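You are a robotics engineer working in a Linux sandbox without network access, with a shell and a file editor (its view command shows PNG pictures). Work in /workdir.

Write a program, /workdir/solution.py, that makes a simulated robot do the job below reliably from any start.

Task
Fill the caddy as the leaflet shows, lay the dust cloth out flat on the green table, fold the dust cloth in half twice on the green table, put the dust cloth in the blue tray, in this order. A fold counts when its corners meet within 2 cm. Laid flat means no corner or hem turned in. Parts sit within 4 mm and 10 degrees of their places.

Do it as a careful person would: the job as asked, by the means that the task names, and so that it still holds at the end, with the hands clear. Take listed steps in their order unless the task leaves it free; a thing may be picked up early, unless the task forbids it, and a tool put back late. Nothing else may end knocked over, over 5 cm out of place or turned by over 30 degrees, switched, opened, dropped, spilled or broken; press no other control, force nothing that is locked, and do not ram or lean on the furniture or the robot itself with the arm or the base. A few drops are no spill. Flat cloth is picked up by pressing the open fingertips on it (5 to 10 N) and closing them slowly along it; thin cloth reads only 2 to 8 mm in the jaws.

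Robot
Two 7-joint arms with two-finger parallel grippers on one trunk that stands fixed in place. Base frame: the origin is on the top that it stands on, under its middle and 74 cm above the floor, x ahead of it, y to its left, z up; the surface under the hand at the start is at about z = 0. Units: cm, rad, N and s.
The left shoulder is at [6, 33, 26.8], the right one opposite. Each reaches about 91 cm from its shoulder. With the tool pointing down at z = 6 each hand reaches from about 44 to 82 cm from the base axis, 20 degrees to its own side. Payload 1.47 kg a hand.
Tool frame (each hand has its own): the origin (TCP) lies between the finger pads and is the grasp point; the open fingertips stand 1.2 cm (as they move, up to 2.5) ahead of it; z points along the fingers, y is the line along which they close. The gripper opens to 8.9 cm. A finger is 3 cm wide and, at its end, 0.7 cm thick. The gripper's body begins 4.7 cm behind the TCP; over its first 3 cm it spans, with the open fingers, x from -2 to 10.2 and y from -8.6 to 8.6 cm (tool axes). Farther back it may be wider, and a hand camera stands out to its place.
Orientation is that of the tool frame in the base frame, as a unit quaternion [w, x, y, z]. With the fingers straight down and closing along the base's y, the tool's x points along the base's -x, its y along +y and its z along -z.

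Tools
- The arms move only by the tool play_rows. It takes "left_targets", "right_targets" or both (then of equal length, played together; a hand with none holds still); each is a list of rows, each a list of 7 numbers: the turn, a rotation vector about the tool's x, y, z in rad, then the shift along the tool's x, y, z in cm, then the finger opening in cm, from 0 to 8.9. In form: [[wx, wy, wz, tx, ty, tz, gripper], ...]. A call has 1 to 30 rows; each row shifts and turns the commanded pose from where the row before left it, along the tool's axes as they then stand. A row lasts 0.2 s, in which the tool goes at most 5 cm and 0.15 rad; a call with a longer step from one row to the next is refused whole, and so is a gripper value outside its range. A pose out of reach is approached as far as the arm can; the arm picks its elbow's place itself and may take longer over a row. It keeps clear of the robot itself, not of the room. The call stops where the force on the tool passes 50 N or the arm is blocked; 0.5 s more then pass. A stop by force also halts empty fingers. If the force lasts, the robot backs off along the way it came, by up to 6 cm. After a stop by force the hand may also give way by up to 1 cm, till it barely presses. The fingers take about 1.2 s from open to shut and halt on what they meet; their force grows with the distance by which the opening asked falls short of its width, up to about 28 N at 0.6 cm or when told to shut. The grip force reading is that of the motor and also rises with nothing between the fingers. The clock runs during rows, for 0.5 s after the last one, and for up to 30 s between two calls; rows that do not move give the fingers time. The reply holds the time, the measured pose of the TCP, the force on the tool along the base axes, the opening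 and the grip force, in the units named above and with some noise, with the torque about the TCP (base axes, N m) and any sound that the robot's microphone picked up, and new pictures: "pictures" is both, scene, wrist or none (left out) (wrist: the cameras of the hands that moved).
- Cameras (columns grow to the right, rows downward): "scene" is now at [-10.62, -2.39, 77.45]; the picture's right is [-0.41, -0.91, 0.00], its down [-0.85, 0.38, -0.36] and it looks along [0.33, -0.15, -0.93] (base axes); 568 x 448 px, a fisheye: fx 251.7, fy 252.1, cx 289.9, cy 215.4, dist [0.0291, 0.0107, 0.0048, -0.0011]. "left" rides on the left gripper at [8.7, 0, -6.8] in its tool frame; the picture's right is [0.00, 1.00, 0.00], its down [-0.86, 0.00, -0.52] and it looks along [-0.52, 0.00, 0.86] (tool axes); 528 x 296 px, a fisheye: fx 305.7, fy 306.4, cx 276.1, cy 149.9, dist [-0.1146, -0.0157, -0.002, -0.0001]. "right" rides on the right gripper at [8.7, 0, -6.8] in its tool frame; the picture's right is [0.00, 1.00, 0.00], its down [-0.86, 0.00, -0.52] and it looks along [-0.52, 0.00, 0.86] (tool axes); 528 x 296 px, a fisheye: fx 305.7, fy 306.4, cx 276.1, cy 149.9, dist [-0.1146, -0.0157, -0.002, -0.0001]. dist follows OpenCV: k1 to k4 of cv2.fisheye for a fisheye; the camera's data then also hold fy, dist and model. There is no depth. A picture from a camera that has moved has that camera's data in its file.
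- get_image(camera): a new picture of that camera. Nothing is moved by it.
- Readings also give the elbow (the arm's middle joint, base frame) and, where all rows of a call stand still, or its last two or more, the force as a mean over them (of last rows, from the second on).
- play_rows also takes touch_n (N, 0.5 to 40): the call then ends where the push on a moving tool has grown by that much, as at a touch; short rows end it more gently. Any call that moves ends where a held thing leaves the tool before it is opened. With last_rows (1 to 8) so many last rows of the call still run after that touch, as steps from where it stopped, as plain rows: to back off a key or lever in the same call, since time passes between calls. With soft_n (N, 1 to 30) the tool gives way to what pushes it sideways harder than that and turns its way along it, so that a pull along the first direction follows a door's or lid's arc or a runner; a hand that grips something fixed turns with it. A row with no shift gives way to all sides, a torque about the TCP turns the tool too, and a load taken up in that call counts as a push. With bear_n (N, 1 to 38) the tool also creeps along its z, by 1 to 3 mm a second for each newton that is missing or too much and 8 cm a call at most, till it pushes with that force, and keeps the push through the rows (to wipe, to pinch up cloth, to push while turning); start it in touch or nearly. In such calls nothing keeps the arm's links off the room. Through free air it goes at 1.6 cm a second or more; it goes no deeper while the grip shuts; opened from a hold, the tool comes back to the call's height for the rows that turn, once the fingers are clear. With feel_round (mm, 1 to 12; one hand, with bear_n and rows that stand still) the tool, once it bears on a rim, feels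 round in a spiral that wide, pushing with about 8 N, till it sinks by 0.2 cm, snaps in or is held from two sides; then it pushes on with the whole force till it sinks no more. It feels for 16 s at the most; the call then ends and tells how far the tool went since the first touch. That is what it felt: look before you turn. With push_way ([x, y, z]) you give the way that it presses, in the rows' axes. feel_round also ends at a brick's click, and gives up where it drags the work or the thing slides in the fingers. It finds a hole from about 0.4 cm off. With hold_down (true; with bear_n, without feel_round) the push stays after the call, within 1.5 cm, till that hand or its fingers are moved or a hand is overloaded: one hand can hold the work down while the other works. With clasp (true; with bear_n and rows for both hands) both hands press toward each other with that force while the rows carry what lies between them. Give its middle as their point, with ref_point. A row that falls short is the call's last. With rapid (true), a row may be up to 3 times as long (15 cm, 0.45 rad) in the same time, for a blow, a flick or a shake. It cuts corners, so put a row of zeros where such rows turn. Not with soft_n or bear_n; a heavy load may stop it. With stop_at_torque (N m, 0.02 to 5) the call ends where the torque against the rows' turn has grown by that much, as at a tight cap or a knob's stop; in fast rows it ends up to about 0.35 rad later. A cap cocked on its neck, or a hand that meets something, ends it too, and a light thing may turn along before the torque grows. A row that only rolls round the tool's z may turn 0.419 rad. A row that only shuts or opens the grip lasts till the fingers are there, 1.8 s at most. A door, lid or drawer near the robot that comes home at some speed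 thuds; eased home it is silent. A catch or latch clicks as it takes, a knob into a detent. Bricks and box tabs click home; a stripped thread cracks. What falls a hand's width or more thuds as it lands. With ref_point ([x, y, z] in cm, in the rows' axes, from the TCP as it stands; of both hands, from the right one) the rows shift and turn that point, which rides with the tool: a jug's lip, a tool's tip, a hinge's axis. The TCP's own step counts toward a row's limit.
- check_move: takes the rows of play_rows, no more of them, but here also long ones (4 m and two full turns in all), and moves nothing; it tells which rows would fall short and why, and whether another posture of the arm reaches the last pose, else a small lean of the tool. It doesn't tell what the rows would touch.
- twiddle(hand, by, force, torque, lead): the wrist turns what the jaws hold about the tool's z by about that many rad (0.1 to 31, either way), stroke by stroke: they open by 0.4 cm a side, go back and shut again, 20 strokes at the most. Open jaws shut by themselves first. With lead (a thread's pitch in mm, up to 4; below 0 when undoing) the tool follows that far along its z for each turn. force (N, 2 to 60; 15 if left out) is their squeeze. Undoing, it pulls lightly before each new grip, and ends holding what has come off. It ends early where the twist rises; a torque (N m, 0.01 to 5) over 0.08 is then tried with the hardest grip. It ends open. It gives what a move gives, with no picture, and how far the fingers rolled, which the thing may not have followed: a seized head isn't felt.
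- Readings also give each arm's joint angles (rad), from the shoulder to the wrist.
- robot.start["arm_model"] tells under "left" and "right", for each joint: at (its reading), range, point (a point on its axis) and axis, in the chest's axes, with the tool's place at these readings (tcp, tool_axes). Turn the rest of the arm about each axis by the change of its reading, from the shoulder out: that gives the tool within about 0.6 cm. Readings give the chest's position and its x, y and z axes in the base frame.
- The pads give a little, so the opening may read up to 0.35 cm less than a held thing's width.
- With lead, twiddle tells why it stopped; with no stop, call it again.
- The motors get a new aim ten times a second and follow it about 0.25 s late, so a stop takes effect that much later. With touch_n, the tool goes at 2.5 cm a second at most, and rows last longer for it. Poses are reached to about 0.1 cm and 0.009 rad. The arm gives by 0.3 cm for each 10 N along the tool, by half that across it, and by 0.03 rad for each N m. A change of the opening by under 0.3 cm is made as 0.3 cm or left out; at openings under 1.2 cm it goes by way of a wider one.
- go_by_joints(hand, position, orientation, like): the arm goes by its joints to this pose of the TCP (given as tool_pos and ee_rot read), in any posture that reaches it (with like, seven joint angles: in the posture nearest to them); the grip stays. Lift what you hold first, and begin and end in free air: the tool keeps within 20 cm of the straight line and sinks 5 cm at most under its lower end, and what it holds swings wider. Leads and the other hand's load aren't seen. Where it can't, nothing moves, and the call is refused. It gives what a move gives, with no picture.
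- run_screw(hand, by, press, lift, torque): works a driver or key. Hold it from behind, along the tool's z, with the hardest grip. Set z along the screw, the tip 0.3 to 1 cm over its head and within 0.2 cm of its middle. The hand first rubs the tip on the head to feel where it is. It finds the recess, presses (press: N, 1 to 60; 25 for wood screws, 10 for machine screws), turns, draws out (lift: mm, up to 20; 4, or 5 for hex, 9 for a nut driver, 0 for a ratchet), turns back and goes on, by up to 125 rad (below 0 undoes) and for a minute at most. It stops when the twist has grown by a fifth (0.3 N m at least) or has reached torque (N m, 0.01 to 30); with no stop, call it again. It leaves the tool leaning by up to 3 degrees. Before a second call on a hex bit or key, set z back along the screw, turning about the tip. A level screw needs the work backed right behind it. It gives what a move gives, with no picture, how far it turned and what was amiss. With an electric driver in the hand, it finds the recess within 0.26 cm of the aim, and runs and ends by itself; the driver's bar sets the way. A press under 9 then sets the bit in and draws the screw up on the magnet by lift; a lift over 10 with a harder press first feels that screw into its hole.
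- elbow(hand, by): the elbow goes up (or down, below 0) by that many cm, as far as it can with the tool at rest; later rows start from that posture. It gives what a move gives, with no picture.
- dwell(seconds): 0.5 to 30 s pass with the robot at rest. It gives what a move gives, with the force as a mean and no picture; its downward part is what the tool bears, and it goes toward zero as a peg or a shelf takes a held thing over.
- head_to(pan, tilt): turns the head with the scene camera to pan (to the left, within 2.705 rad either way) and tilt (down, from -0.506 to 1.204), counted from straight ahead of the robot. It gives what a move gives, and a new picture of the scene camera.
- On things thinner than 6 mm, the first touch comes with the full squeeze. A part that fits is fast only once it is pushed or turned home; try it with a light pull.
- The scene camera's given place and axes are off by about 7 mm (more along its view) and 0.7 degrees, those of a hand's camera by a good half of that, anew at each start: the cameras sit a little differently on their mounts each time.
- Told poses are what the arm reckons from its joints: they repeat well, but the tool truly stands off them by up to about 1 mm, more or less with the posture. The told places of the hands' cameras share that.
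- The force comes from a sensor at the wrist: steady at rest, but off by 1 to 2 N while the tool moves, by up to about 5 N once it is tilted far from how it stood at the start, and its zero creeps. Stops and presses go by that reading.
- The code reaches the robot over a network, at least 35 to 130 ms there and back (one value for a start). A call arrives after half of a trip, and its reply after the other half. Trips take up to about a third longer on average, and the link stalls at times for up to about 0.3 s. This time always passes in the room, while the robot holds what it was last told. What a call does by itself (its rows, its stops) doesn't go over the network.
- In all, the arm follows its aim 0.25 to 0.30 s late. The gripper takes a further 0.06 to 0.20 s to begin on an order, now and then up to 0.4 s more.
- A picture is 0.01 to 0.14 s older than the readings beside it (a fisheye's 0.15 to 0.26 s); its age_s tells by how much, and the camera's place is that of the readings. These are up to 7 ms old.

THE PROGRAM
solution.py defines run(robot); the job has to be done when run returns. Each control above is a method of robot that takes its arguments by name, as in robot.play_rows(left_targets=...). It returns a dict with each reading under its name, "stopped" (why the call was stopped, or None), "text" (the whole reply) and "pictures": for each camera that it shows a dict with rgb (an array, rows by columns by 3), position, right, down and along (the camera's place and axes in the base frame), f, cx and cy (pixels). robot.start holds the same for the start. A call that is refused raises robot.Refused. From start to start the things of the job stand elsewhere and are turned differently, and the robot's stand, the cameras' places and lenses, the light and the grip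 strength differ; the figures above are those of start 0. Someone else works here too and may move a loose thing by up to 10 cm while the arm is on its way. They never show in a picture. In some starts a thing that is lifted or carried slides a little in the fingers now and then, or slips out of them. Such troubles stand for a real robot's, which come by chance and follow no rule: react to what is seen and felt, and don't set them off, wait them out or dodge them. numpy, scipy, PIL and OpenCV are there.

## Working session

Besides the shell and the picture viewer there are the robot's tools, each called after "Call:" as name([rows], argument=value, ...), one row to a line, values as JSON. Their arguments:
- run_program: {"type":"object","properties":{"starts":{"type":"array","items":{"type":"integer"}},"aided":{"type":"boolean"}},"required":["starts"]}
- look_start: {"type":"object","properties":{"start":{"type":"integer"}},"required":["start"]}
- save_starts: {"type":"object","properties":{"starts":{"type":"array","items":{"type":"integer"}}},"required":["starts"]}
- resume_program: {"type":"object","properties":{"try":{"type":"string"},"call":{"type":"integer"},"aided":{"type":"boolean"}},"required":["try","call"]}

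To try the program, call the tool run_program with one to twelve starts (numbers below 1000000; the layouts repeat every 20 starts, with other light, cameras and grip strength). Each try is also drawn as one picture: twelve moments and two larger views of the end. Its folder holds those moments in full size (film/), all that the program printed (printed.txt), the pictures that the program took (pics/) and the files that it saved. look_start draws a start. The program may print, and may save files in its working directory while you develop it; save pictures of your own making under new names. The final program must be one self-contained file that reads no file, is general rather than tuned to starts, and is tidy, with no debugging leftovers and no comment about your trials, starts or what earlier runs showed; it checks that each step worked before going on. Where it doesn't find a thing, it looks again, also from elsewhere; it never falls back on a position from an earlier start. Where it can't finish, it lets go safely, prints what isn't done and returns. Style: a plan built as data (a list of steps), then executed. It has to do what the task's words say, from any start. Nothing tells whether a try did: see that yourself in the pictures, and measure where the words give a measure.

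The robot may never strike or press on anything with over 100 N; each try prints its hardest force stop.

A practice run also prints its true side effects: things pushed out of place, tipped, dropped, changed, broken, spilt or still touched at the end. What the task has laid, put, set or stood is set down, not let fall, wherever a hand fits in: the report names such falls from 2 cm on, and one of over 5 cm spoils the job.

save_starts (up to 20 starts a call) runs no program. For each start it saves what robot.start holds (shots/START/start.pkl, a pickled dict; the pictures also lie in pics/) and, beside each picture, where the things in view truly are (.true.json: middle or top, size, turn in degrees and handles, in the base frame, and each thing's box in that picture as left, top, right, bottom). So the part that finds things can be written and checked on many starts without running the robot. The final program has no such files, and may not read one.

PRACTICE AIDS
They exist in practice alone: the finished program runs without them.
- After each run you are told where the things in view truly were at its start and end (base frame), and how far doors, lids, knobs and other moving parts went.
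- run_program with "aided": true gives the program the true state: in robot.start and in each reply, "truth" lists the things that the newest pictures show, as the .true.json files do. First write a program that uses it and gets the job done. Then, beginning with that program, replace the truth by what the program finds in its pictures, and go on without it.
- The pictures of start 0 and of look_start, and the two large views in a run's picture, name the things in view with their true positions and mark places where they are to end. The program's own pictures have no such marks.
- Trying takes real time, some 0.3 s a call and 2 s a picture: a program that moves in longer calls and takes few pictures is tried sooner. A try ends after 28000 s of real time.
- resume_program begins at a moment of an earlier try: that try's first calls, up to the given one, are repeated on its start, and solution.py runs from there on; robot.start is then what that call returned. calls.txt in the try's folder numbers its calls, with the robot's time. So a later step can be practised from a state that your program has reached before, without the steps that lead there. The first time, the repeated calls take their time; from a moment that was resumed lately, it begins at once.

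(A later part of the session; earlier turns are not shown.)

```bash
cd /workdir; wc -l src/*.py; cat src/h_fold.py
```

```text
  323 src/a_base.py
  187 src/b_parts.py
  124 src/c_arms.py
  335 src/d_caddy.py
  133 src/e_tray.py
  285 src/f_cloth.py
  191 src/g_spread.py
  112 src/h_fold.py
   53 src/i_plan.py
 1743 total


# ---------------------------------------------------------------- folding and stowing the cloth
# A path lists, for the lower fingertips of both hands: how far along, height, pitch and opening.

FIRST_FOLD = [(14, 18, -20, 0), (-3, 2.5, -35, 0), (-5, 1, -38, 0)]
FIRST_RELEASE = [(-8.6, 1.4, -38, 4), (-12.5, 8, -30, 4)]
UNDER_THE_EDGE = [(3.8, 1, 30, 7), (3.8, -2.6, 33, 7), (0.3, -2.6, 40, 7)]
GRIP_TWO_LAYERS = [(0.3, 0.2, 40, 4), (0, 0.4, 40, 2.5), (0, 0.4, 40, 0)]
GRIP_FOUR_LAYERS = [(0.3, 0.4, 40, 4), (-0.3, 0.7, 40, 2.5), (-0.3, 0.7, 40, 0)]
OFF_THE_TABLE = [(3, 4, 25, 0), (5, 18, 8, 0), (6, 31, 0, 0)]
BACK_OVER_THE_EDGE = [(6, 20, 0, 0), (-8, 15, -8, 0), (-28.3, 9.5, -8, 0), (-20.8, 11.5, 0, 0)]
SECOND_FOLD = [(-8.4, 6.3, 35, 0), (-3.4, 1.6, 35, 0)]
SECOND_RELEASE = [(-1.4, 1.7, 35, 2.5), (2.6, 3, 22, 2.5), (2.6, 10, 10, 2.5)]
INTO_THE_TRAY = [(-3, 18.5, 25, 0), (-3, 14, 25, 0), (5, 11.5, 25, 0), (11, 5.3, 28, 0), (13.8, 2.5, 30, 0)]
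TRAY_RELEASE = [(15, 2.2, 35, 5), (19.5, 1.8, 20, 5), (20.7, 6, 10, 5), (20.7, 14, 0, 5)]
GRIP_SPAN = 17.9


class Folder:
    """Folds the flat cloth with both hands and carries it to the tray."""

    def __init__(self, cloth):
        self.cloth, self.arms, self.tray = cloth, cloth.arms, cloth.tray
        self.sheet = None

    def along(self, path, origin, way, span=GRIP_SPAN):
        return [(side_by_side(origin + unit(way) * out, z, way, span, pitch, opening), opening)
                for out, z, pitch, opening in path]

    def inspect(self, xy, z, depth, width, slack, flaw, height=0.4):
        """Measure the cloth from above; it has to be a rectangle of this size."""
        self.cloth.aside(RIGHT)
        self.sheet = Sheet(self.cloth.from_above(LEFT, xy, z, height))
        if not self.sheet.measures(depth, width, slack, flaw):
            raise Trouble('the edges of the cloth do not meet')

    def fold_once(self):
        """Pinch the cloth at both ends of its middle line, lift it so that it hangs doubled, and lay it down."""
        arms, cloth = self.arms, self.cloth
        self.inspect((cloth.edge - 17, cloth.centre), 47, SHORT, LONG, 1.2, 1.3, 0.2)
        span = self.sheet.depth - 3.6
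        pinches = side_by_side(self.sheet.middle, 0.6, self.sheet.way - 90, span)
        arms.go({LEFT: at_height(pinches[LEFT], 16)}, {hand: at_height(p, 14) for hand, p in pinches.items()},
                opening={LEFT: PINCH_OPENING, RIGHT: PINCH_OPENING})
        if not cloth.squeeze(pinches):
            raise Trouble('the middle of the cloth could not be pinched')
        origin = np.array([cloth.edge - 1.5 - SHORT / 2, 0])
        arms.go(arms.raised(20, LEFT, RIGHT), side_by_side(origin + (0, -26), 22.5, -90, span, -20), step=2.5, rest=4)
        arms.go(*self.along(FIRST_FOLD, origin, -90, span), step=2, rest=1)
        arms.move(*self.along(FIRST_RELEASE, origin, -90, span), step=0.8)
        self.inspect(origin + (0, -4), 32, SHORT, LONG / 2 + 0.2, 0.9, 1.4)

    def drag_to_edge(self, overhang):
        """Slide the folded cloth till its far end stands a little over the edge, where fingers can get under it."""
        sheet, cloth = self.sheet, self.cloth
        starts = {hand: sheet.point(sheet.depth / 2 - 6, side * GRIP_SPAN / 2) for hand, side in SIDE.items()}
        goals = {hand: (cloth.edge + overhang - 6, side * GRIP_SPAN / 2) for hand, side in SIDE.items()}
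        self.arms.go({LEFT: upright(LEFT, starts[LEFT] + (0, 4), 16, 270)}, {RIGHT: upright(RIGHT, starts[RIGHT] - (0, 8), 14, 270)})
        cloth.drag(starts, goals, {LEFT: 270, RIGHT: 270})

    def grip_at_edge(self, path, least):
        arms, brink = self.arms, np.array([self.cloth.edge, 0])
        arms.go(side_by_side(brink + (2, 0), 8, 0, GRIP_SPAN, 30, 7), opening={LEFT: 7, RIGHT: 7})
        arms.move(*self.along(UNDER_THE_EDGE, brink, 0), step=1, touch_n=8)
        arms.move(*self.along(path, brink, 0), step=0.6, rest=2)
        if min(arms.width(LEFT), arms.width(RIGHT)) < least:
            raise Trouble('the fingers did not get all the layers of the cloth')

    def free_end(self):
        """The middle of the far end of the half that lies on the table, and its outward heading."""
        grid = Grid(self.cloth.edge - 11, self.cloth.edge, -18, 18, 0.1)
        outline = outline_of(self.cloth.cells(LEFT, grid) | self.cloth.cells(RIGHT, grid), grid)
        if outline is None:
            raise Trouble('the free end of the cloth is not in view')
        end = Sheet(outline)
        if abs(end.width - LONG / 2) > 1.5 or outline[:, 0].max() > self.cloth.edge - 1:
            raise Trouble('the free end of the cloth is out of place')
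        return end.point(end.depth / 2, 0), end.way

    def fold_again(self):
        """Grip one end by its faces, lay the cloth so that the other is the far one, and bring the first onto it."""
        arms, brink = self.arms, np.array([self.cloth.edge, 0])
        self.drag_to_edge(2.0)
        self.grip_at_edge(GRIP_TWO_LAYERS, 0.22)
        arms.go(*self.along(OFF_THE_TABLE, brink, 0), step=2, rest=3)
        arms.go(*self.along(BACK_OVER_THE_EDGE, brink, 0), step=1.5, rest=1)
        end, way = self.free_end()
        arms.go(*self.along(SECOND_FOLD, end, way), step=1.5)
        arms.move(*self.along(SECOND_RELEASE, end, way), step=0.6)
        self.inspect(end - (SHORT / 4, 0), 24, SHORT / 2 + 0.1, LONG / 2 + 0.2, 1.0, 1.5, 0.8)

    def stow(self):
        """Bring the tray up to the folded cloth, carry the cloth over by its open end and trail it in."""
        arms, tray = self.arms, self.tray
        self.drag_to_edge(2.7)
        self.cloth.aside(RIGHT)
        tray.slide_to_packet()
        arms.go({LEFT: pose((48, 16), 20, 270), RIGHT: pose((48, -16), 20, 270)})
        self.grip_at_edge(GRIP_FOUR_LAYERS, 0.35)
        way = nearest(tray.where[3], 90, 180) - 180
        wall = tray.where[:2] - unit(way) * (TRAY_HALF[0] - TRAY_WALL)
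        turning = [((self.cloth.edge - 2, 0), 6, 0, 35), ((46, 0), 20, 0, 25), ((40, 8), 20, -30, 25), ((36, 18), 20, -60, 25),
                   (wall + unit(way) * 8, 19, way, 25)]
        arms.go(*[side_by_side(xy, z, heading_there, GRIP_SPAN, pitch) for xy, z, heading_there, pitch in turning], step=2.5)
        arms.go(*self.along(INTO_THE_TRAY, wall, way), step=1.5)
        arms.move(*self.along(TRAY_RELEASE, wall, way), step=0.8)
        arms.go({LEFT: shifted(arms.pose(LEFT), (4, 4), 4), RIGHT: shifted(arms.pose(RIGHT), (0, -16), 4)})
        self.inspect(tray.where[:2], 26, LONG / 2 + 0.2, SHORT / 2 + 0.1, 1.2, 1.6, 1.2)
        outline = np.insert(self.sheet.outline, 2, 0, axis=1)
        if gap_to_box(outline, tray.where, TRAY_HALF, TRAY_TOP).max() > 0:
            raise Trouble('the cloth is not wholly in the tray')
```

```bash
cd /workdir; cat src/i_plan.py; cat dev/corn.py; cat dev/tail_full.py; cat dev/build.sh
```

```text
# ---------------------------------------------------------------- the plan

FRESH_STARTS = 10


def plan(arms, caddy, tray, cloth):
    """The steps of the job: what is to be done, how, and the step to go back to if it does not come off."""
    spreader, folder = Spreader(cloth), Folder(cloth)
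    anew = 'make room for the cloth'
    return [
        ('measure the caddy', caddy.calibrate, None),
        *[(f'put the {name} in the caddy', lambda name=name: caddy.stow(name), None) for name in PARTS],
        ('take the right hand aside', lambda: cloth.aside(RIGHT), None),
        ('measure the tray and the table', tray.measure, None),
        (anew, cloth.make_room, None),
        ('lay the cloth flat', spreader.lay_flat, anew),
        ('fold the cloth in half', folder.fold_once, anew),
        ('fold the cloth in half again', folder.fold_again, anew),
        ('put the cloth in the tray', folder.stow, anew),
        ('slide the tray back to its place', tray.slide_home, None),
        ('take the hands clear', lambda: cloth.aside(LEFT, RIGHT), None),
    ]


def run(robot):
    def attempt(name, action):
        try:
            action()
            return True
        except (Trouble, robot.Refused) as trouble:
            print(f'Could not {name}: {trouble}.')
            return False

    arms = Arms(robot)
    caddy, tray = Caddy(arms), Tray(arms)
    cloth = Cloth(arms, caddy, tray)
    steps = plan(arms, caddy, tray, cloth)
    names = [name for name, _, _ in steps]
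    index, fresh_starts = 0, FRESH_STARTS
    while index < len(steps):
        name, action, back_to = steps[index]
        if attempt(name, action):
            index += 1
        elif fresh_starts:
            index, fresh_starts = names.index(back_to or name), fresh_starts - 1
        else:
            attempt('put down what the hands hold', cloth.set_down)
            undone = names[index:-2] + [name for name, action, _ in steps[-2:] if not attempt(name, action)]
            print('Not done:', '; '.join(undone) or 'nothing')
            return
    print('The job is done.')
import sys, glob, re, numpy as np
np.set_printoptions(precision=1, suppress=True, linewidth=200)
for d in sorted(glob.glob('/workdir/runs/' + sys.argv[1] + '*')):
    for l in open(d + '/log.txt'):
        w = l.split()
        if len(w) > 4 and w[2] == 'PIC' and w[4].startswith('[[') and re.search('fold_once|fold_again|stow', w[1]) and 'pick' not in w[1]:
            tag = w[1].replace('attempt>', '').replace('>from_above>cells>look', '').replace('>cells>look', '')
            if 'is_seated' in tag or 'bring' in tag or float(w[5]) > 0.7: continue
            C = np.array(eval(w[4]))
            print(d[-2:], w[0], tag[:22].ljust(22), C[0], *['%s' % (C[i] - C[j]).round(1) for i, j in ((3, 0), (2, 1), (1, 0), (2, 3))], w[6])
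SPY = None
def note(*a): res('n%d t%d' % (SPY.n, SPY.t), *a)
def cloth_truth():
    c = [t for t in SPY.truth if t['name'] == 'dust cloth']
    if not c or 'own_corners' not in c[0]: return ''
    C = np.array(c[0]['own_corners']); return 'true sides %s open %s top %s' % (sides(C).tolist(), c[0]['lies_open'], c[0]['top_z'])
def after(owner, name, tell):
    f = getattr(owner, name)
    def wrapped(*a, **k):
        r = f(*a, **k); note(name, tell(r, *a)); return r
    setattr(owner, name, wrapped)
after(Spreader, 'stretch', lambda r, s, *a: '%s %.1f w %s' % (r, s.span or 0, [s.arms.width(h) for h in SIDE]))
after(Spreader, 'catch_lowest', lambda r, s, h, *a: '%s w %s' % (OTHER[h], s.arms.width(OTHER[h])))
def true_lowest():
    c = [t for t in SPY.truth if t['name'] == 'dust cloth']
    return sorted(c[0]['own_corners'], key=lambda q: q[2])[:2] if c and 'own_corners' in c[0] else ''
after(Spreader, 'find_lowest', lambda r, s, *a: '%s true %s' % (None if r is None else r.round(1), true_lowest()))
after(Cloth, 'pinch_tip', lambda r, s, h, *a: '%s %s w %s' % (h, r, s.arms.width(h)))
_cov = is_covered
def is_covered(*a):
    r = _cov(*a); note('covered', r); return r
after(Sheet, 'measures', lambda r, s, *a: '%s mid %s way %.1f %.1f x %.1f flaw %.1f %s' % (r, s.middle.round(1), s.way, s.depth, s.width, s.flaw, cloth_truth()))
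after(Folder, 'grip_at_edge', lambda r, s, *a: [s.arms.width(h) for h in SIDE])
after(Folder, 'free_end', lambda r, s, *a: '%s %.1f' % (r[0].round(1), r[1]))
after(Tray, 'find_edges', lambda r, s: '%.1f %.1f home %s' % (s.far_edge, s.left_edge, s.home[[0, 1, 3]].round(1)))
real_plan, real_run = plan, run
def dump(objs, name):
    arms, caddy, tray, cloth = objs
    state = [{k: v for k, v in o.__dict__.items() if k not in ('robot', 'reading', 'arms', 'caddy', 'tray', 'view', 'table_view')} for o in objs]
    pickle.dump((name, state), open('state_%d.pkl' % SPY.n, 'wb'))
RESUME, FRESH_STARTS, STOP_AFTER, NO_CADDY = None, 1, None, False
def plan(*objs):
    steps = real_plan(*objs); out = []; skip = [None]
    if RESUME:
        skip[0], state = pickle.load(open(RESUME, 'rb'))
        for o, d in zip(objs, state): o.__dict__.update(d)
        if 'left_tool_pos' not in objs[0].reading: objs[0].reading = SPY.dwell(seconds=0.5)
    for name, action, back in steps:
        def step(name=name, action=action):
            if skip[0] and name != skip[0]: return
            skip[0] = None
            if NO_CADDY and 'in the caddy' in name: return
            dump(objs, name); note('>>', name)
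            try: action()
            except Exception as e:
                note('!!', repr(e)[:200], '@', '>'.join(f.name for f in traceback.extract_tb(e.__traceback__)[1:] if f.name not in ('wrapped', '<lambda>'))); raise
            if name == STOP_AFTER: raise SystemExit
        out.append((name, step, back))
    return out
def run(robot):
    global SPY, print
    SPY = Spy(robot); said = []; real_print = print; print = lambda *a, **k: real_print(*a, **k) if k else said.append(' '.join(map(str, a)))
    try: real_run(SPY)
    except SystemExit: said.append('stopped early')
    finally: real_print(len(said) - 1, 'troubles;', said[-1][:100] if said else '')
#!/bin/bash
cd /workdir; cat src/*.py > solution.py
if [ -n "$1" ]; then cat dev/spy.py "$1" >> solution.py; fi
python3 -m py_compile solution.py && wc -l solution.py
```

```bash
cd /workdir; cat src/a_base.py src/c_arms.py
```

```text
"""Fill the caddy, then spread the dust cloth, fold it twice and put it in the tray.

Lengths are in cm and angles in degrees.  A pose is (x, y, z, yaw, lean_x, lean_y); for a
hand, the lean is how far its fingers point away from straight down, and toward where.
"""
import math

import cv2
import numpy as np
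from scipy.ndimage import gaussian_filter1d
from scipy.optimize import least_squares
from scipy.spatial.transform import Rotation

LEFT, RIGHT = 'left', 'right'
OTHER, SIDE = {LEFT: RIGHT, RIGHT: LEFT}, {LEFT: 1, RIGHT: -1}
SHOULDER = {LEFT: np.array([6.0, 33.0]), RIGHT: np.array([6.0, -33.0])}
UP = np.array([0.0, 0.0, 1.0])
FINGERS_DOWN = np.diag([-1.0, 1.0, -1.0])
WIDE_OPEN = 8.9


class Trouble(Exception):
    """A step did not come off."""


# ---------------------------------------------------------------- geometry

def norm(v):
    return np.linalg.norm(v, axis=-1)


def unit(angle):
    return np.array([math.cos(math.radians(angle)), math.sin(math.radians(angle))])


def heading(v):
    return math.degrees(math.atan2(v[1], v[0]))


def cross(a, b):
    return a[..., 0] * b[..., 1] - a[..., 1] * b[..., 0]


def nearest(angle, reference, period=360):
    """The equivalent of an angle that lies nearest to a reference."""
    return reference + (angle - reference + period / 2) % period - period / 2


def rotation(vector):
    return cv2.Rodrigues(np.radians(np.asarray(vector, float)))[0]


def pose(xy, z=0.0, yaw=0.0, lean=(0.0, 0.0)):
    return np.array([xy[0], xy[1], z, yaw, lean[0], lean[1]], float)


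def frame(p):
    return rotation([p[5], -p[4], 0]) @ rotation([0, 0, p[3]])


def tool_axes(p):
    return frame(p) @ FINGERS_DOWN


def pose_of(place, axes, yaw_near):
    """The pose with this place and frame."""
    up = axes[:, 2]
    lean = -up[:2] / (norm(up[:2]) + 1e-12) * math.degrees(math.acos(np.clip(up[2], -1, 1)))
    ahead = rotation([lean[1], -lean[0], 0]).T @ axes[:, 0]
    return pose(place, place[2], nearest(heading(ahead), yaw_near), lean)


def carried(thing, before, after):
    """Where a thing goes that rides with something which goes from one pose to another."""
    return pose_of(to_base(after, to_local(before, thing[:3])), frame(after) @ frame(before).T @ frame(thing),
                   thing[3] + after[3] - before[3])


def to_base(p, points):
    return np.asarray(points, float) @ frame(p).T + p[:3]


def to_local(p, points):
    return (np.asarray(points, float) - p[:3]) @ frame(p)


def meeting_point(rays):
    """The point nearest to some rays, each a start and a direction, and by how much it misses them."""
    across = [np.eye(3) - np.outer(way, way) / (way @ way) for _, way in rays]
    point = np.linalg.solve(sum(across), sum(a @ start for a, (start, _) in zip(across, rays)))
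    return point, max(norm(a @ (point - start)) for a, (start, _) in zip(across, rays))


def at_height(p, z):
    return np.array([p[0], p[1], z, *p[3:]])


def shifted(p, xy=(0.0, 0.0), z=0.0):
    return p + [xy[0], xy[1], z, 0, 0, 0]


def azimuth(hand, xy):
    return heading(np.asarray(xy[:2]) - SHOULDER[hand])


def easy_pose(hand, xy, z, pitch=0.0, turn=0.0):
    """Hand pose with the wrist turned from its middle and the fingers pitched to the camera's side."""
    way = azimuth(hand, xy) + turn
    return pose(xy, z, way + 180, unit(way) * pitch)


def fingertips(xy, z, yaw, lean=(0, 0), opening=0.0, finger=0):
    """The hand pose that puts the fingertips, or with finger +1 or -1 one of them, at a place."""
    p = pose(xy, z, yaw, lean)
    reach = np.interp(opening, (2.8, 4.4, 5.9, 7.3, 8.9), (2.6, 2.45, 2.2, 1.85, 1.2))
    return np.concatenate([to_base(p, (0, -finger * opening / 2, reach)), p[3:]])


def upright(hand, xy, z, yaw):
    """Fingertips at a place, with no more lean than keeps the wrist away from the arm's own foot."""
    slope = np.clip((23.5 - norm(np.asarray(xy[:2]) - SHOULDER[hand])) / 29.6, 0, 0.5)
    return fingertips(xy, z, yaw, -unit(azimuth(hand, xy)) * math.degrees(math.asin(slope)))


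def side_by_side(xy, z, way, span, pitch=0.0, opening=0.0):
    """Both hands abreast, closing along a heading and pitched back against it, placed by their lower fingertips."""
    return {hand: fingertips(np.asarray(xy[:2]) + unit(way + 90) * side * span / 2, z, way + 270, -unit(way) * pitch,
                             opening, np.sign(pitch)) for hand, side in SIDE.items()}


# ---------------------------------------------------------------- pictures

class Grid:
    """Cells over a part of the table; rows run along x and columns along y."""

    def __init__(self, x_from, x_to, y_from, y_to, cell):
        self.cell = cell
        self.origin = np.array([x_from, y_from], float)
        self.xy = np.stack(np.meshgrid(np.arange(x_from, x_to, cell), np.arange(y_from, y_to, cell),
                                       indexing='ij'), -1)
        self.possible = np.ones(self.xy.shape[:2], bool)

    @classmethod
    def around(cls, xy, radius, cell):
        return cls(xy[0] - radius, xy[0] + radius + cell / 2, xy[1] - radius, xy[1] + radius + cell / 2, cell)

    def points(self, z):
        return np.dstack([self.xy, np.full(self.xy.shape[:2], float(z))])


class View:
    """A fisheye picture with the place it was taken from."""

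    def __init__(self, picture, mount):
        self.rgb = picture['rgb'].astype(np.float32)
        self.focus = np.array([picture['f'], picture['fy']])
        self.middle = np.array([picture['cx'], picture['cy']])
        self.distortion = np.array(picture['dist'])
        self.told_place = np.array(picture['position'], float)
        self.told_axes = np.array([picture['right'], picture['down'], picture['along']], float).T
        self.remount(mount)

    def remount(self, mount):
        """Correct the told place by a shift and a turn of the camera on its mount."""
        self.place = self.told_place + self.told_axes @ mount[:3]
        self.axes = self.told_axes @ rotation(mount[3:])

    def project(self, points):
        q = (np.asarray(points, float) - self.place) @ self.axes
        off_axis = norm(q[..., :2]) + 1e-9
        angle = np.arctan2(off_axis, q[..., 2])
        bent = angle * (1 + sum(k * angle ** (2 * i + 2) for i, k in enumerate(self.distortion)))
        pixels = q[..., :2] * (bent / off_axis)[..., None] * self.focus + self.middle
        pixels[angle > 1.05] = -99
        return pixels.astype(np.float32)

    def colours(self, points):
        """The colours seen at a table of points; NaN where they are out of the picture."""
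        return cv2.remap(self.rgb, self.project(points), None, cv2.INTER_LINEAR, borderValue=(np.nan,) * 3)


def warmth(rgb):
    return rgb[..., 0] - rgb[..., 2]


def blueness(rgb):
    return rgb[..., 2] - rgb[..., 0]


def whiteness(rgb):
    return np.minimum(rgb[..., 0], rgb[..., 2])


def redness(rgb):
    return 100 * np.log((rgb[..., 0] + 12) / (rgb[..., 1] + 12))


def deep_redness(rgb):
    return redness(rgb) - 0.5 * rgb[..., 1]


def lightness(rgb):
    return rgb[..., 0]


def match(image, grid, paint, radius, yaws=(0,)):
    """Best likeness of an image to a pattern paint(u, v) at each cell, and the yaw that gives it."""
    xy = Grid.around((0, 0), round(radius / grid.cell) * grid.cell, grid.cell).xy
    seen = (~np.isnan(image)).astype(np.float32)
    image = np.nan_to_num(image - np.nansum(image) / max(seen.sum(), 1)).astype(np.float32)
    best, best_yaw = np.zeros(image.shape), np.zeros(image.shape)

    def total(values, kernel):
        return cv2.filter2D(values, -1, kernel.astype(np.float32), borderType=cv2.BORDER_CONSTANT)

    for yaw in yaws:
        pattern = paint(xy @ unit(yaw), xy @ unit(yaw + 90))
        used = ~np.isnan(pattern)
        pattern, used = np.nan_to_num(pattern), used / used.sum()
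        share = total(seen, used) + 1e-6
        mean, pattern_mean = total(image, used) / share, total(seen, used * pattern) / share
        spread = total(image ** 2, used) / share - mean ** 2
        pattern_spread = total(seen, used * pattern ** 2) / share - pattern_mean ** 2
        likeness = (total(image, used * pattern) / share - mean * pattern_mean) / np.sqrt(
            (np.maximum(spread, 0) + 40) * (np.maximum(pattern_spread, 0) + 1e-3))
        likeness *= np.clip(share / 0.75, 0, 1) * grid.possible
        best_yaw[likeness > best] = yaw
        best = np.maximum(best, likeness)
    return best, best_yaw


def peak(values):
    return np.unravel_index(np.argmax(values), values.shape)


# ---------------------------------------------------------------- fitting shapes to edges
# A shape is a function of the camera's place in the thing's own frame.  It gives the thing's
# visible edges, each as points, tangents, and the way in which a colour channel rises there.

def circle_edge(middle, radius, rising, count=32, facing=None, arc=72):
    """A level circle; the channel rises outward (+1) or inward (-1).  With facing, only that side."""
    angles = np.arange(count) * 2 * np.pi / count
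    out = np.stack([np.cos(angles), np.sin(angles), 0 * angles], 1)
    if facing is not None:
        out = out[out[:, :2] @ facing[:2] > math.cos(math.radians(arc)) * norm(facing[:2])]
    return middle + out * radius, np.cross(UP, out), out * rising


def line_edge(start, end, rising, count=16):
    points = np.linspace(start, end, count)
    tangent = (points[-1] - points[0]) / norm(points[-1] - points[0])
    return points, np.tile(tangent, (count, 1)), np.tile(rising, (count, 1))


def box_edges(camera, half, top):
    """The outline of a box on the table, with the channel rising inward."""
    edges = []
    for angle in (0, 90, 180, 270):
        out, along = np.append(unit(angle), 0), np.append(unit(angle + 90), 0)
        middle, reach = out * (np.abs(out[:2]) @ half), np.abs(along[:2]) @ half - 0.8
        if (camera - middle) @ out < 0:
            middle = middle + UP * top
        edges.append(line_edge(middle - along * reach, middle + along * reach, -out))
    return edges


def snap_edges(view, shape, channel, where, reach):
    """Pair the edge points of a shape with the rays on which the picture has those edges."""
    points, tangents, ways = map(np.vstack, zip(*shape(to_local(where, view.place))))
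    step, rim = 0.03, 10
    offsets = np.arange(-reach - rim * step, reach + rim * step, step)
    probes = to_base(where, points[:, None] + ways[:, None] * offsets[:, None])
    slope = gaussian_filter1d(channel(view.colours(probes)), 2.5, axis=1, order=1)[:, rim:-rim]
    in_view = ~np.isnan(slope).any(1)
    slope = np.nan_to_num(slope)
    steepest = slope.argmax(1)
    good = in_view & (steepest > 0) & (steepest < slope.shape[1] - 1) & (slope.max(1) > 1.2)
    steepest = steepest[good]
    before, top, after = (slope[good, steepest + i] for i in (-1, 0, 1))
    found = offsets[rim + steepest] + step * (before - after) / (2 * (before - 2 * top + after) - 1e-9)
    rays = (to_base(where, points[good] + ways[good] * found[:, None]) - view.place) @ view.axes
    return points[good], tangents[good], rays, len(points)


def edge_misses(view, pairs, where):
    """By how many pixels each edge point misses its ray."""
    points, tangents, rays, _ = pairs
    across = np.cross(rays @ view.axes.T, tangents @ frame(where).T)
    sight = to_base(where, points) - view.place
    return view.focus[0] * (across * sight).sum(1) / (norm(across) * norm(sight))


def fit_shape(views, shape, channel, guess, slack, reaches=(0.9, 0.5, 0.3), mount=None):
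    """Fit a thing's pose, within a slack for each number, and the camera's mount if one is given.

    Returns the pose, the share of the edges that each view bears out, and the mount.
    """
    slack = np.concatenate([slack, np.full(6, 0.0 if mount is None else 0.3)])
    start = np.concatenate([guess, np.zeros(6) if mount is None else mount])
    free = np.flatnonzero(slack)

    def apply(change):
        values = start.copy()
        values[free] += change
        if mount is not None:
            for view in views:
                view.remount(values[6:])
        return values

    def misses(change):
        where = apply(change)[:6]
        pixels = np.concatenate([edge_misses(v, p, where) for v, p in zip(views, pairs)]) / (2 * reach)
        return np.concatenate([np.sign(pixels) * np.sqrt(np.log1p(pixels ** 2)), 0.6 * change / slack[free]])

    change = np.zeros(len(free))
    for reach in reaches:
        where = apply(change)[:6]
        pairs = [snap_edges(view, shape, channel, where, reach) for view in views]
        change = least_squares(misses, change, max_nfev=25).x
    values = apply(change)
    shares = [np.sum(np.abs(edge_misses(v, p, values[:6])) < 1.5) / p[3] for v, p in zip(views, pairs)]
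    return values[:6], shares, values[6:]


# ---------------------------------------------------------------- the arms

class Arms:
    """Moves the hands through poses and keeps the newest readings."""

    def __init__(self, robot):
        self.robot = robot
        self.reading = robot.start
        self.opening = {LEFT: WIDE_OPEN, RIGHT: WIDE_OPEN}
        self.mount = {camera: np.zeros(6) for camera in (LEFT, RIGHT, 'scene')}

    def pose(self, hand):
        place = np.array(self.reading[hand + '_tool_pos'], float)
        w, x, y, z = self.reading[hand + '_ee_rot']
        roll = math.degrees(self.reading[hand + '_joint angles'][6]) * (1 if hand == RIGHT else -1)
        return pose_of(place, Rotation.from_quat([x, y, z, w]).as_matrix() @ FINGERS_DOWN,
                       azimuth(hand, place) + 180 - roll)

    def width(self, hand):
        return self.reading[hand + '_grip_width']

    def force(self, hand):
        return np.array(self.reading.get(hand + '_mean force') or self.reading[hand + '_ft_force'], float)

    def look(self, camera):
        return View(self.robot.get_image(camera=camera)['pictures'][camera], self.mount[camera])

    def play(self, rows, **options):
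        """Play rows for one or both hands; False if they were stopped or fell short."""
        for first in range(0, max(map(len, rows.values())), 30):
            self.reading = self.robot.play_rows(
                **{hand + '_targets': some[first:first + 30] for hand, some in rows.items()}, **options)
            if self.reading['stopped'] or 'out of reach' in self.reading['text']:
                return False
        return True

    def rows(self, hand, start, goal, count, opening=None):
        """Rows from one pose to another, and from the present opening to a new one."""
        path = np.linspace(start, goal, count + 1)
        axes = [tool_axes(p) for p in path]
        openings = np.linspace(self.opening[hand], self.opening[hand] if opening is None else opening, count + 1)
        self.opening[hand] = openings[-1]
        return [[*Rotation.from_matrix(axes[i].T @ axes[i + 1]).as_rotvec().tolist(),
                 *(axes[i].T @ (path[i + 1, :3] - path[i, :3])).tolist(), float(openings[i + 1])]
                for i in range(count)]

    def move(self, *stations, step=4.5, rest=0, opening=None, **options):
        """Go through stations at step cm a row; False if the way was not finished.

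        A station is {hand: pose}, or a pair of that and an opening which the fingers come to along the way.
        """
        stations = [station if isinstance(station, tuple) else (station, None) for station in stations]
        self.opening.update(opening or {})
        now = {hand: self.pose(hand) for hand in set(opening or {}).union(*(poses for poses, _ in stations))}
        rows = {hand: [] for hand in now}
        for poses, width in stations:
            count = max(math.ceil(max(norm((goal - now[hand])[:3]) / step,
                                      (abs((goal - now[hand])[3]) + norm((goal - now[hand])[4:])) / 8.4,
                                      0 if width is None else abs(width - self.opening[hand]) / 0.8, 1))
                        for hand, goal in poses.items())
            for hand in now:
                rows[hand] += self.rows(hand, now[hand], poses.get(hand, now[hand]), count, width)
            now.update(poses)
        for hand in now:
            rows[hand] += self.rows(hand, now[hand], now[hand], 1) * rest
        return self.play(rows, **options)

    def mind_elbows(self):
        """Raise an elbow that has swung out to the side, where the upper arm could meet the leaflet."""
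        for hand in SIDE:
            ahead = unit(azimuth(hand, to_base(self.pose(hand), UP * 27)))
            if abs(cross(ahead, np.array(self.reading[hand + '_elbow'][:2]) - SHOULDER[hand])) > 11:
                self.reading = self.robot.elbow(hand=hand, by=20)

    def go(self, *stations, **options):
        """A move that has to get there."""
        self.mind_elbows()
        if not self.move(*stations, **options):
            raise Trouble(self.reading['stopped'] or 'a pose is out of reach')

    def fingers(self, opening, rest=1):
        self.move(opening=opening, rest=rest)

    def raised(self, z, *hands):
        return {hand: at_height(self.pose(hand), max(z, self.pose(hand)[2])) for hand in hands}

    def rise(self, hand, z, **options):
        return self.move(self.raised(z, hand), **options)


def hand_outline(opening):
    """Points on the outside of a gripper with its camera, in the frame of its pose."""
    points = [(x, side * (opening / 2 + thickness * part), z)
              for z, thickness in ((-2.5, 0.7), (-1.0, 1.1), (0.5, 1.7), (2.5, 2.8), (4.7, 4.15), (7.5, 4.15))
              for x in (-1.5, 0, 1.5) for side in (-1, 1) for part in (0, 0.5, 1)]
    points += [(x, y, z) for x in (-10.2, -8, -6, -4) for y in (-2.5, 0, 2.5) for z in (4.7, 9)]
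    points += [(*unit(angle) * (5, 6.5), z) for angle in range(0, 360, 30) for z in (9, 16, 23)]
    return np.array(points)


def gap_to_post(points, xy, radius, top):
    return np.maximum(norm(points[..., :2] - xy[:2]) - radius, points[..., 2] - top)


def gap_to_box(points, where, half, top):
    return np.maximum((np.abs(to_local(where, points)[..., :2]) - half).max(-1), points[..., 2] - top)


def gap_to_leaflet(points, leaflet):
    u, v, z = np.moveaxis(to_local(leaflet, points), -1, 0)
    return np.max([np.abs(u) - LEAFLET_HALF, 0.9 * (z * LEAFLET_SLOPE - v), v - LEAFLET_DEPTH, z - LEAFLET_HEIGHT], 0)


def wrist_in_reach(hand, p):
    """Whether the wrist is neither too near its shoulder nor too far from it, and within its roll.

    A hand that is pitched far has to point to its own side, or its elbow swings out there.
    """
    wrist = to_base(p, UP * 27)
    reach, turn = norm(wrist[:2] - SHOULDER[hand]), p[3] - 180 - azimuth(hand, wrist)
    if norm(p[4:]) > 40:
        return 26 < reach < 66 and 15 < SIDE[hand] * turn < 125
    return 19.5 < reach < 71 and abs(turn) < 168
```

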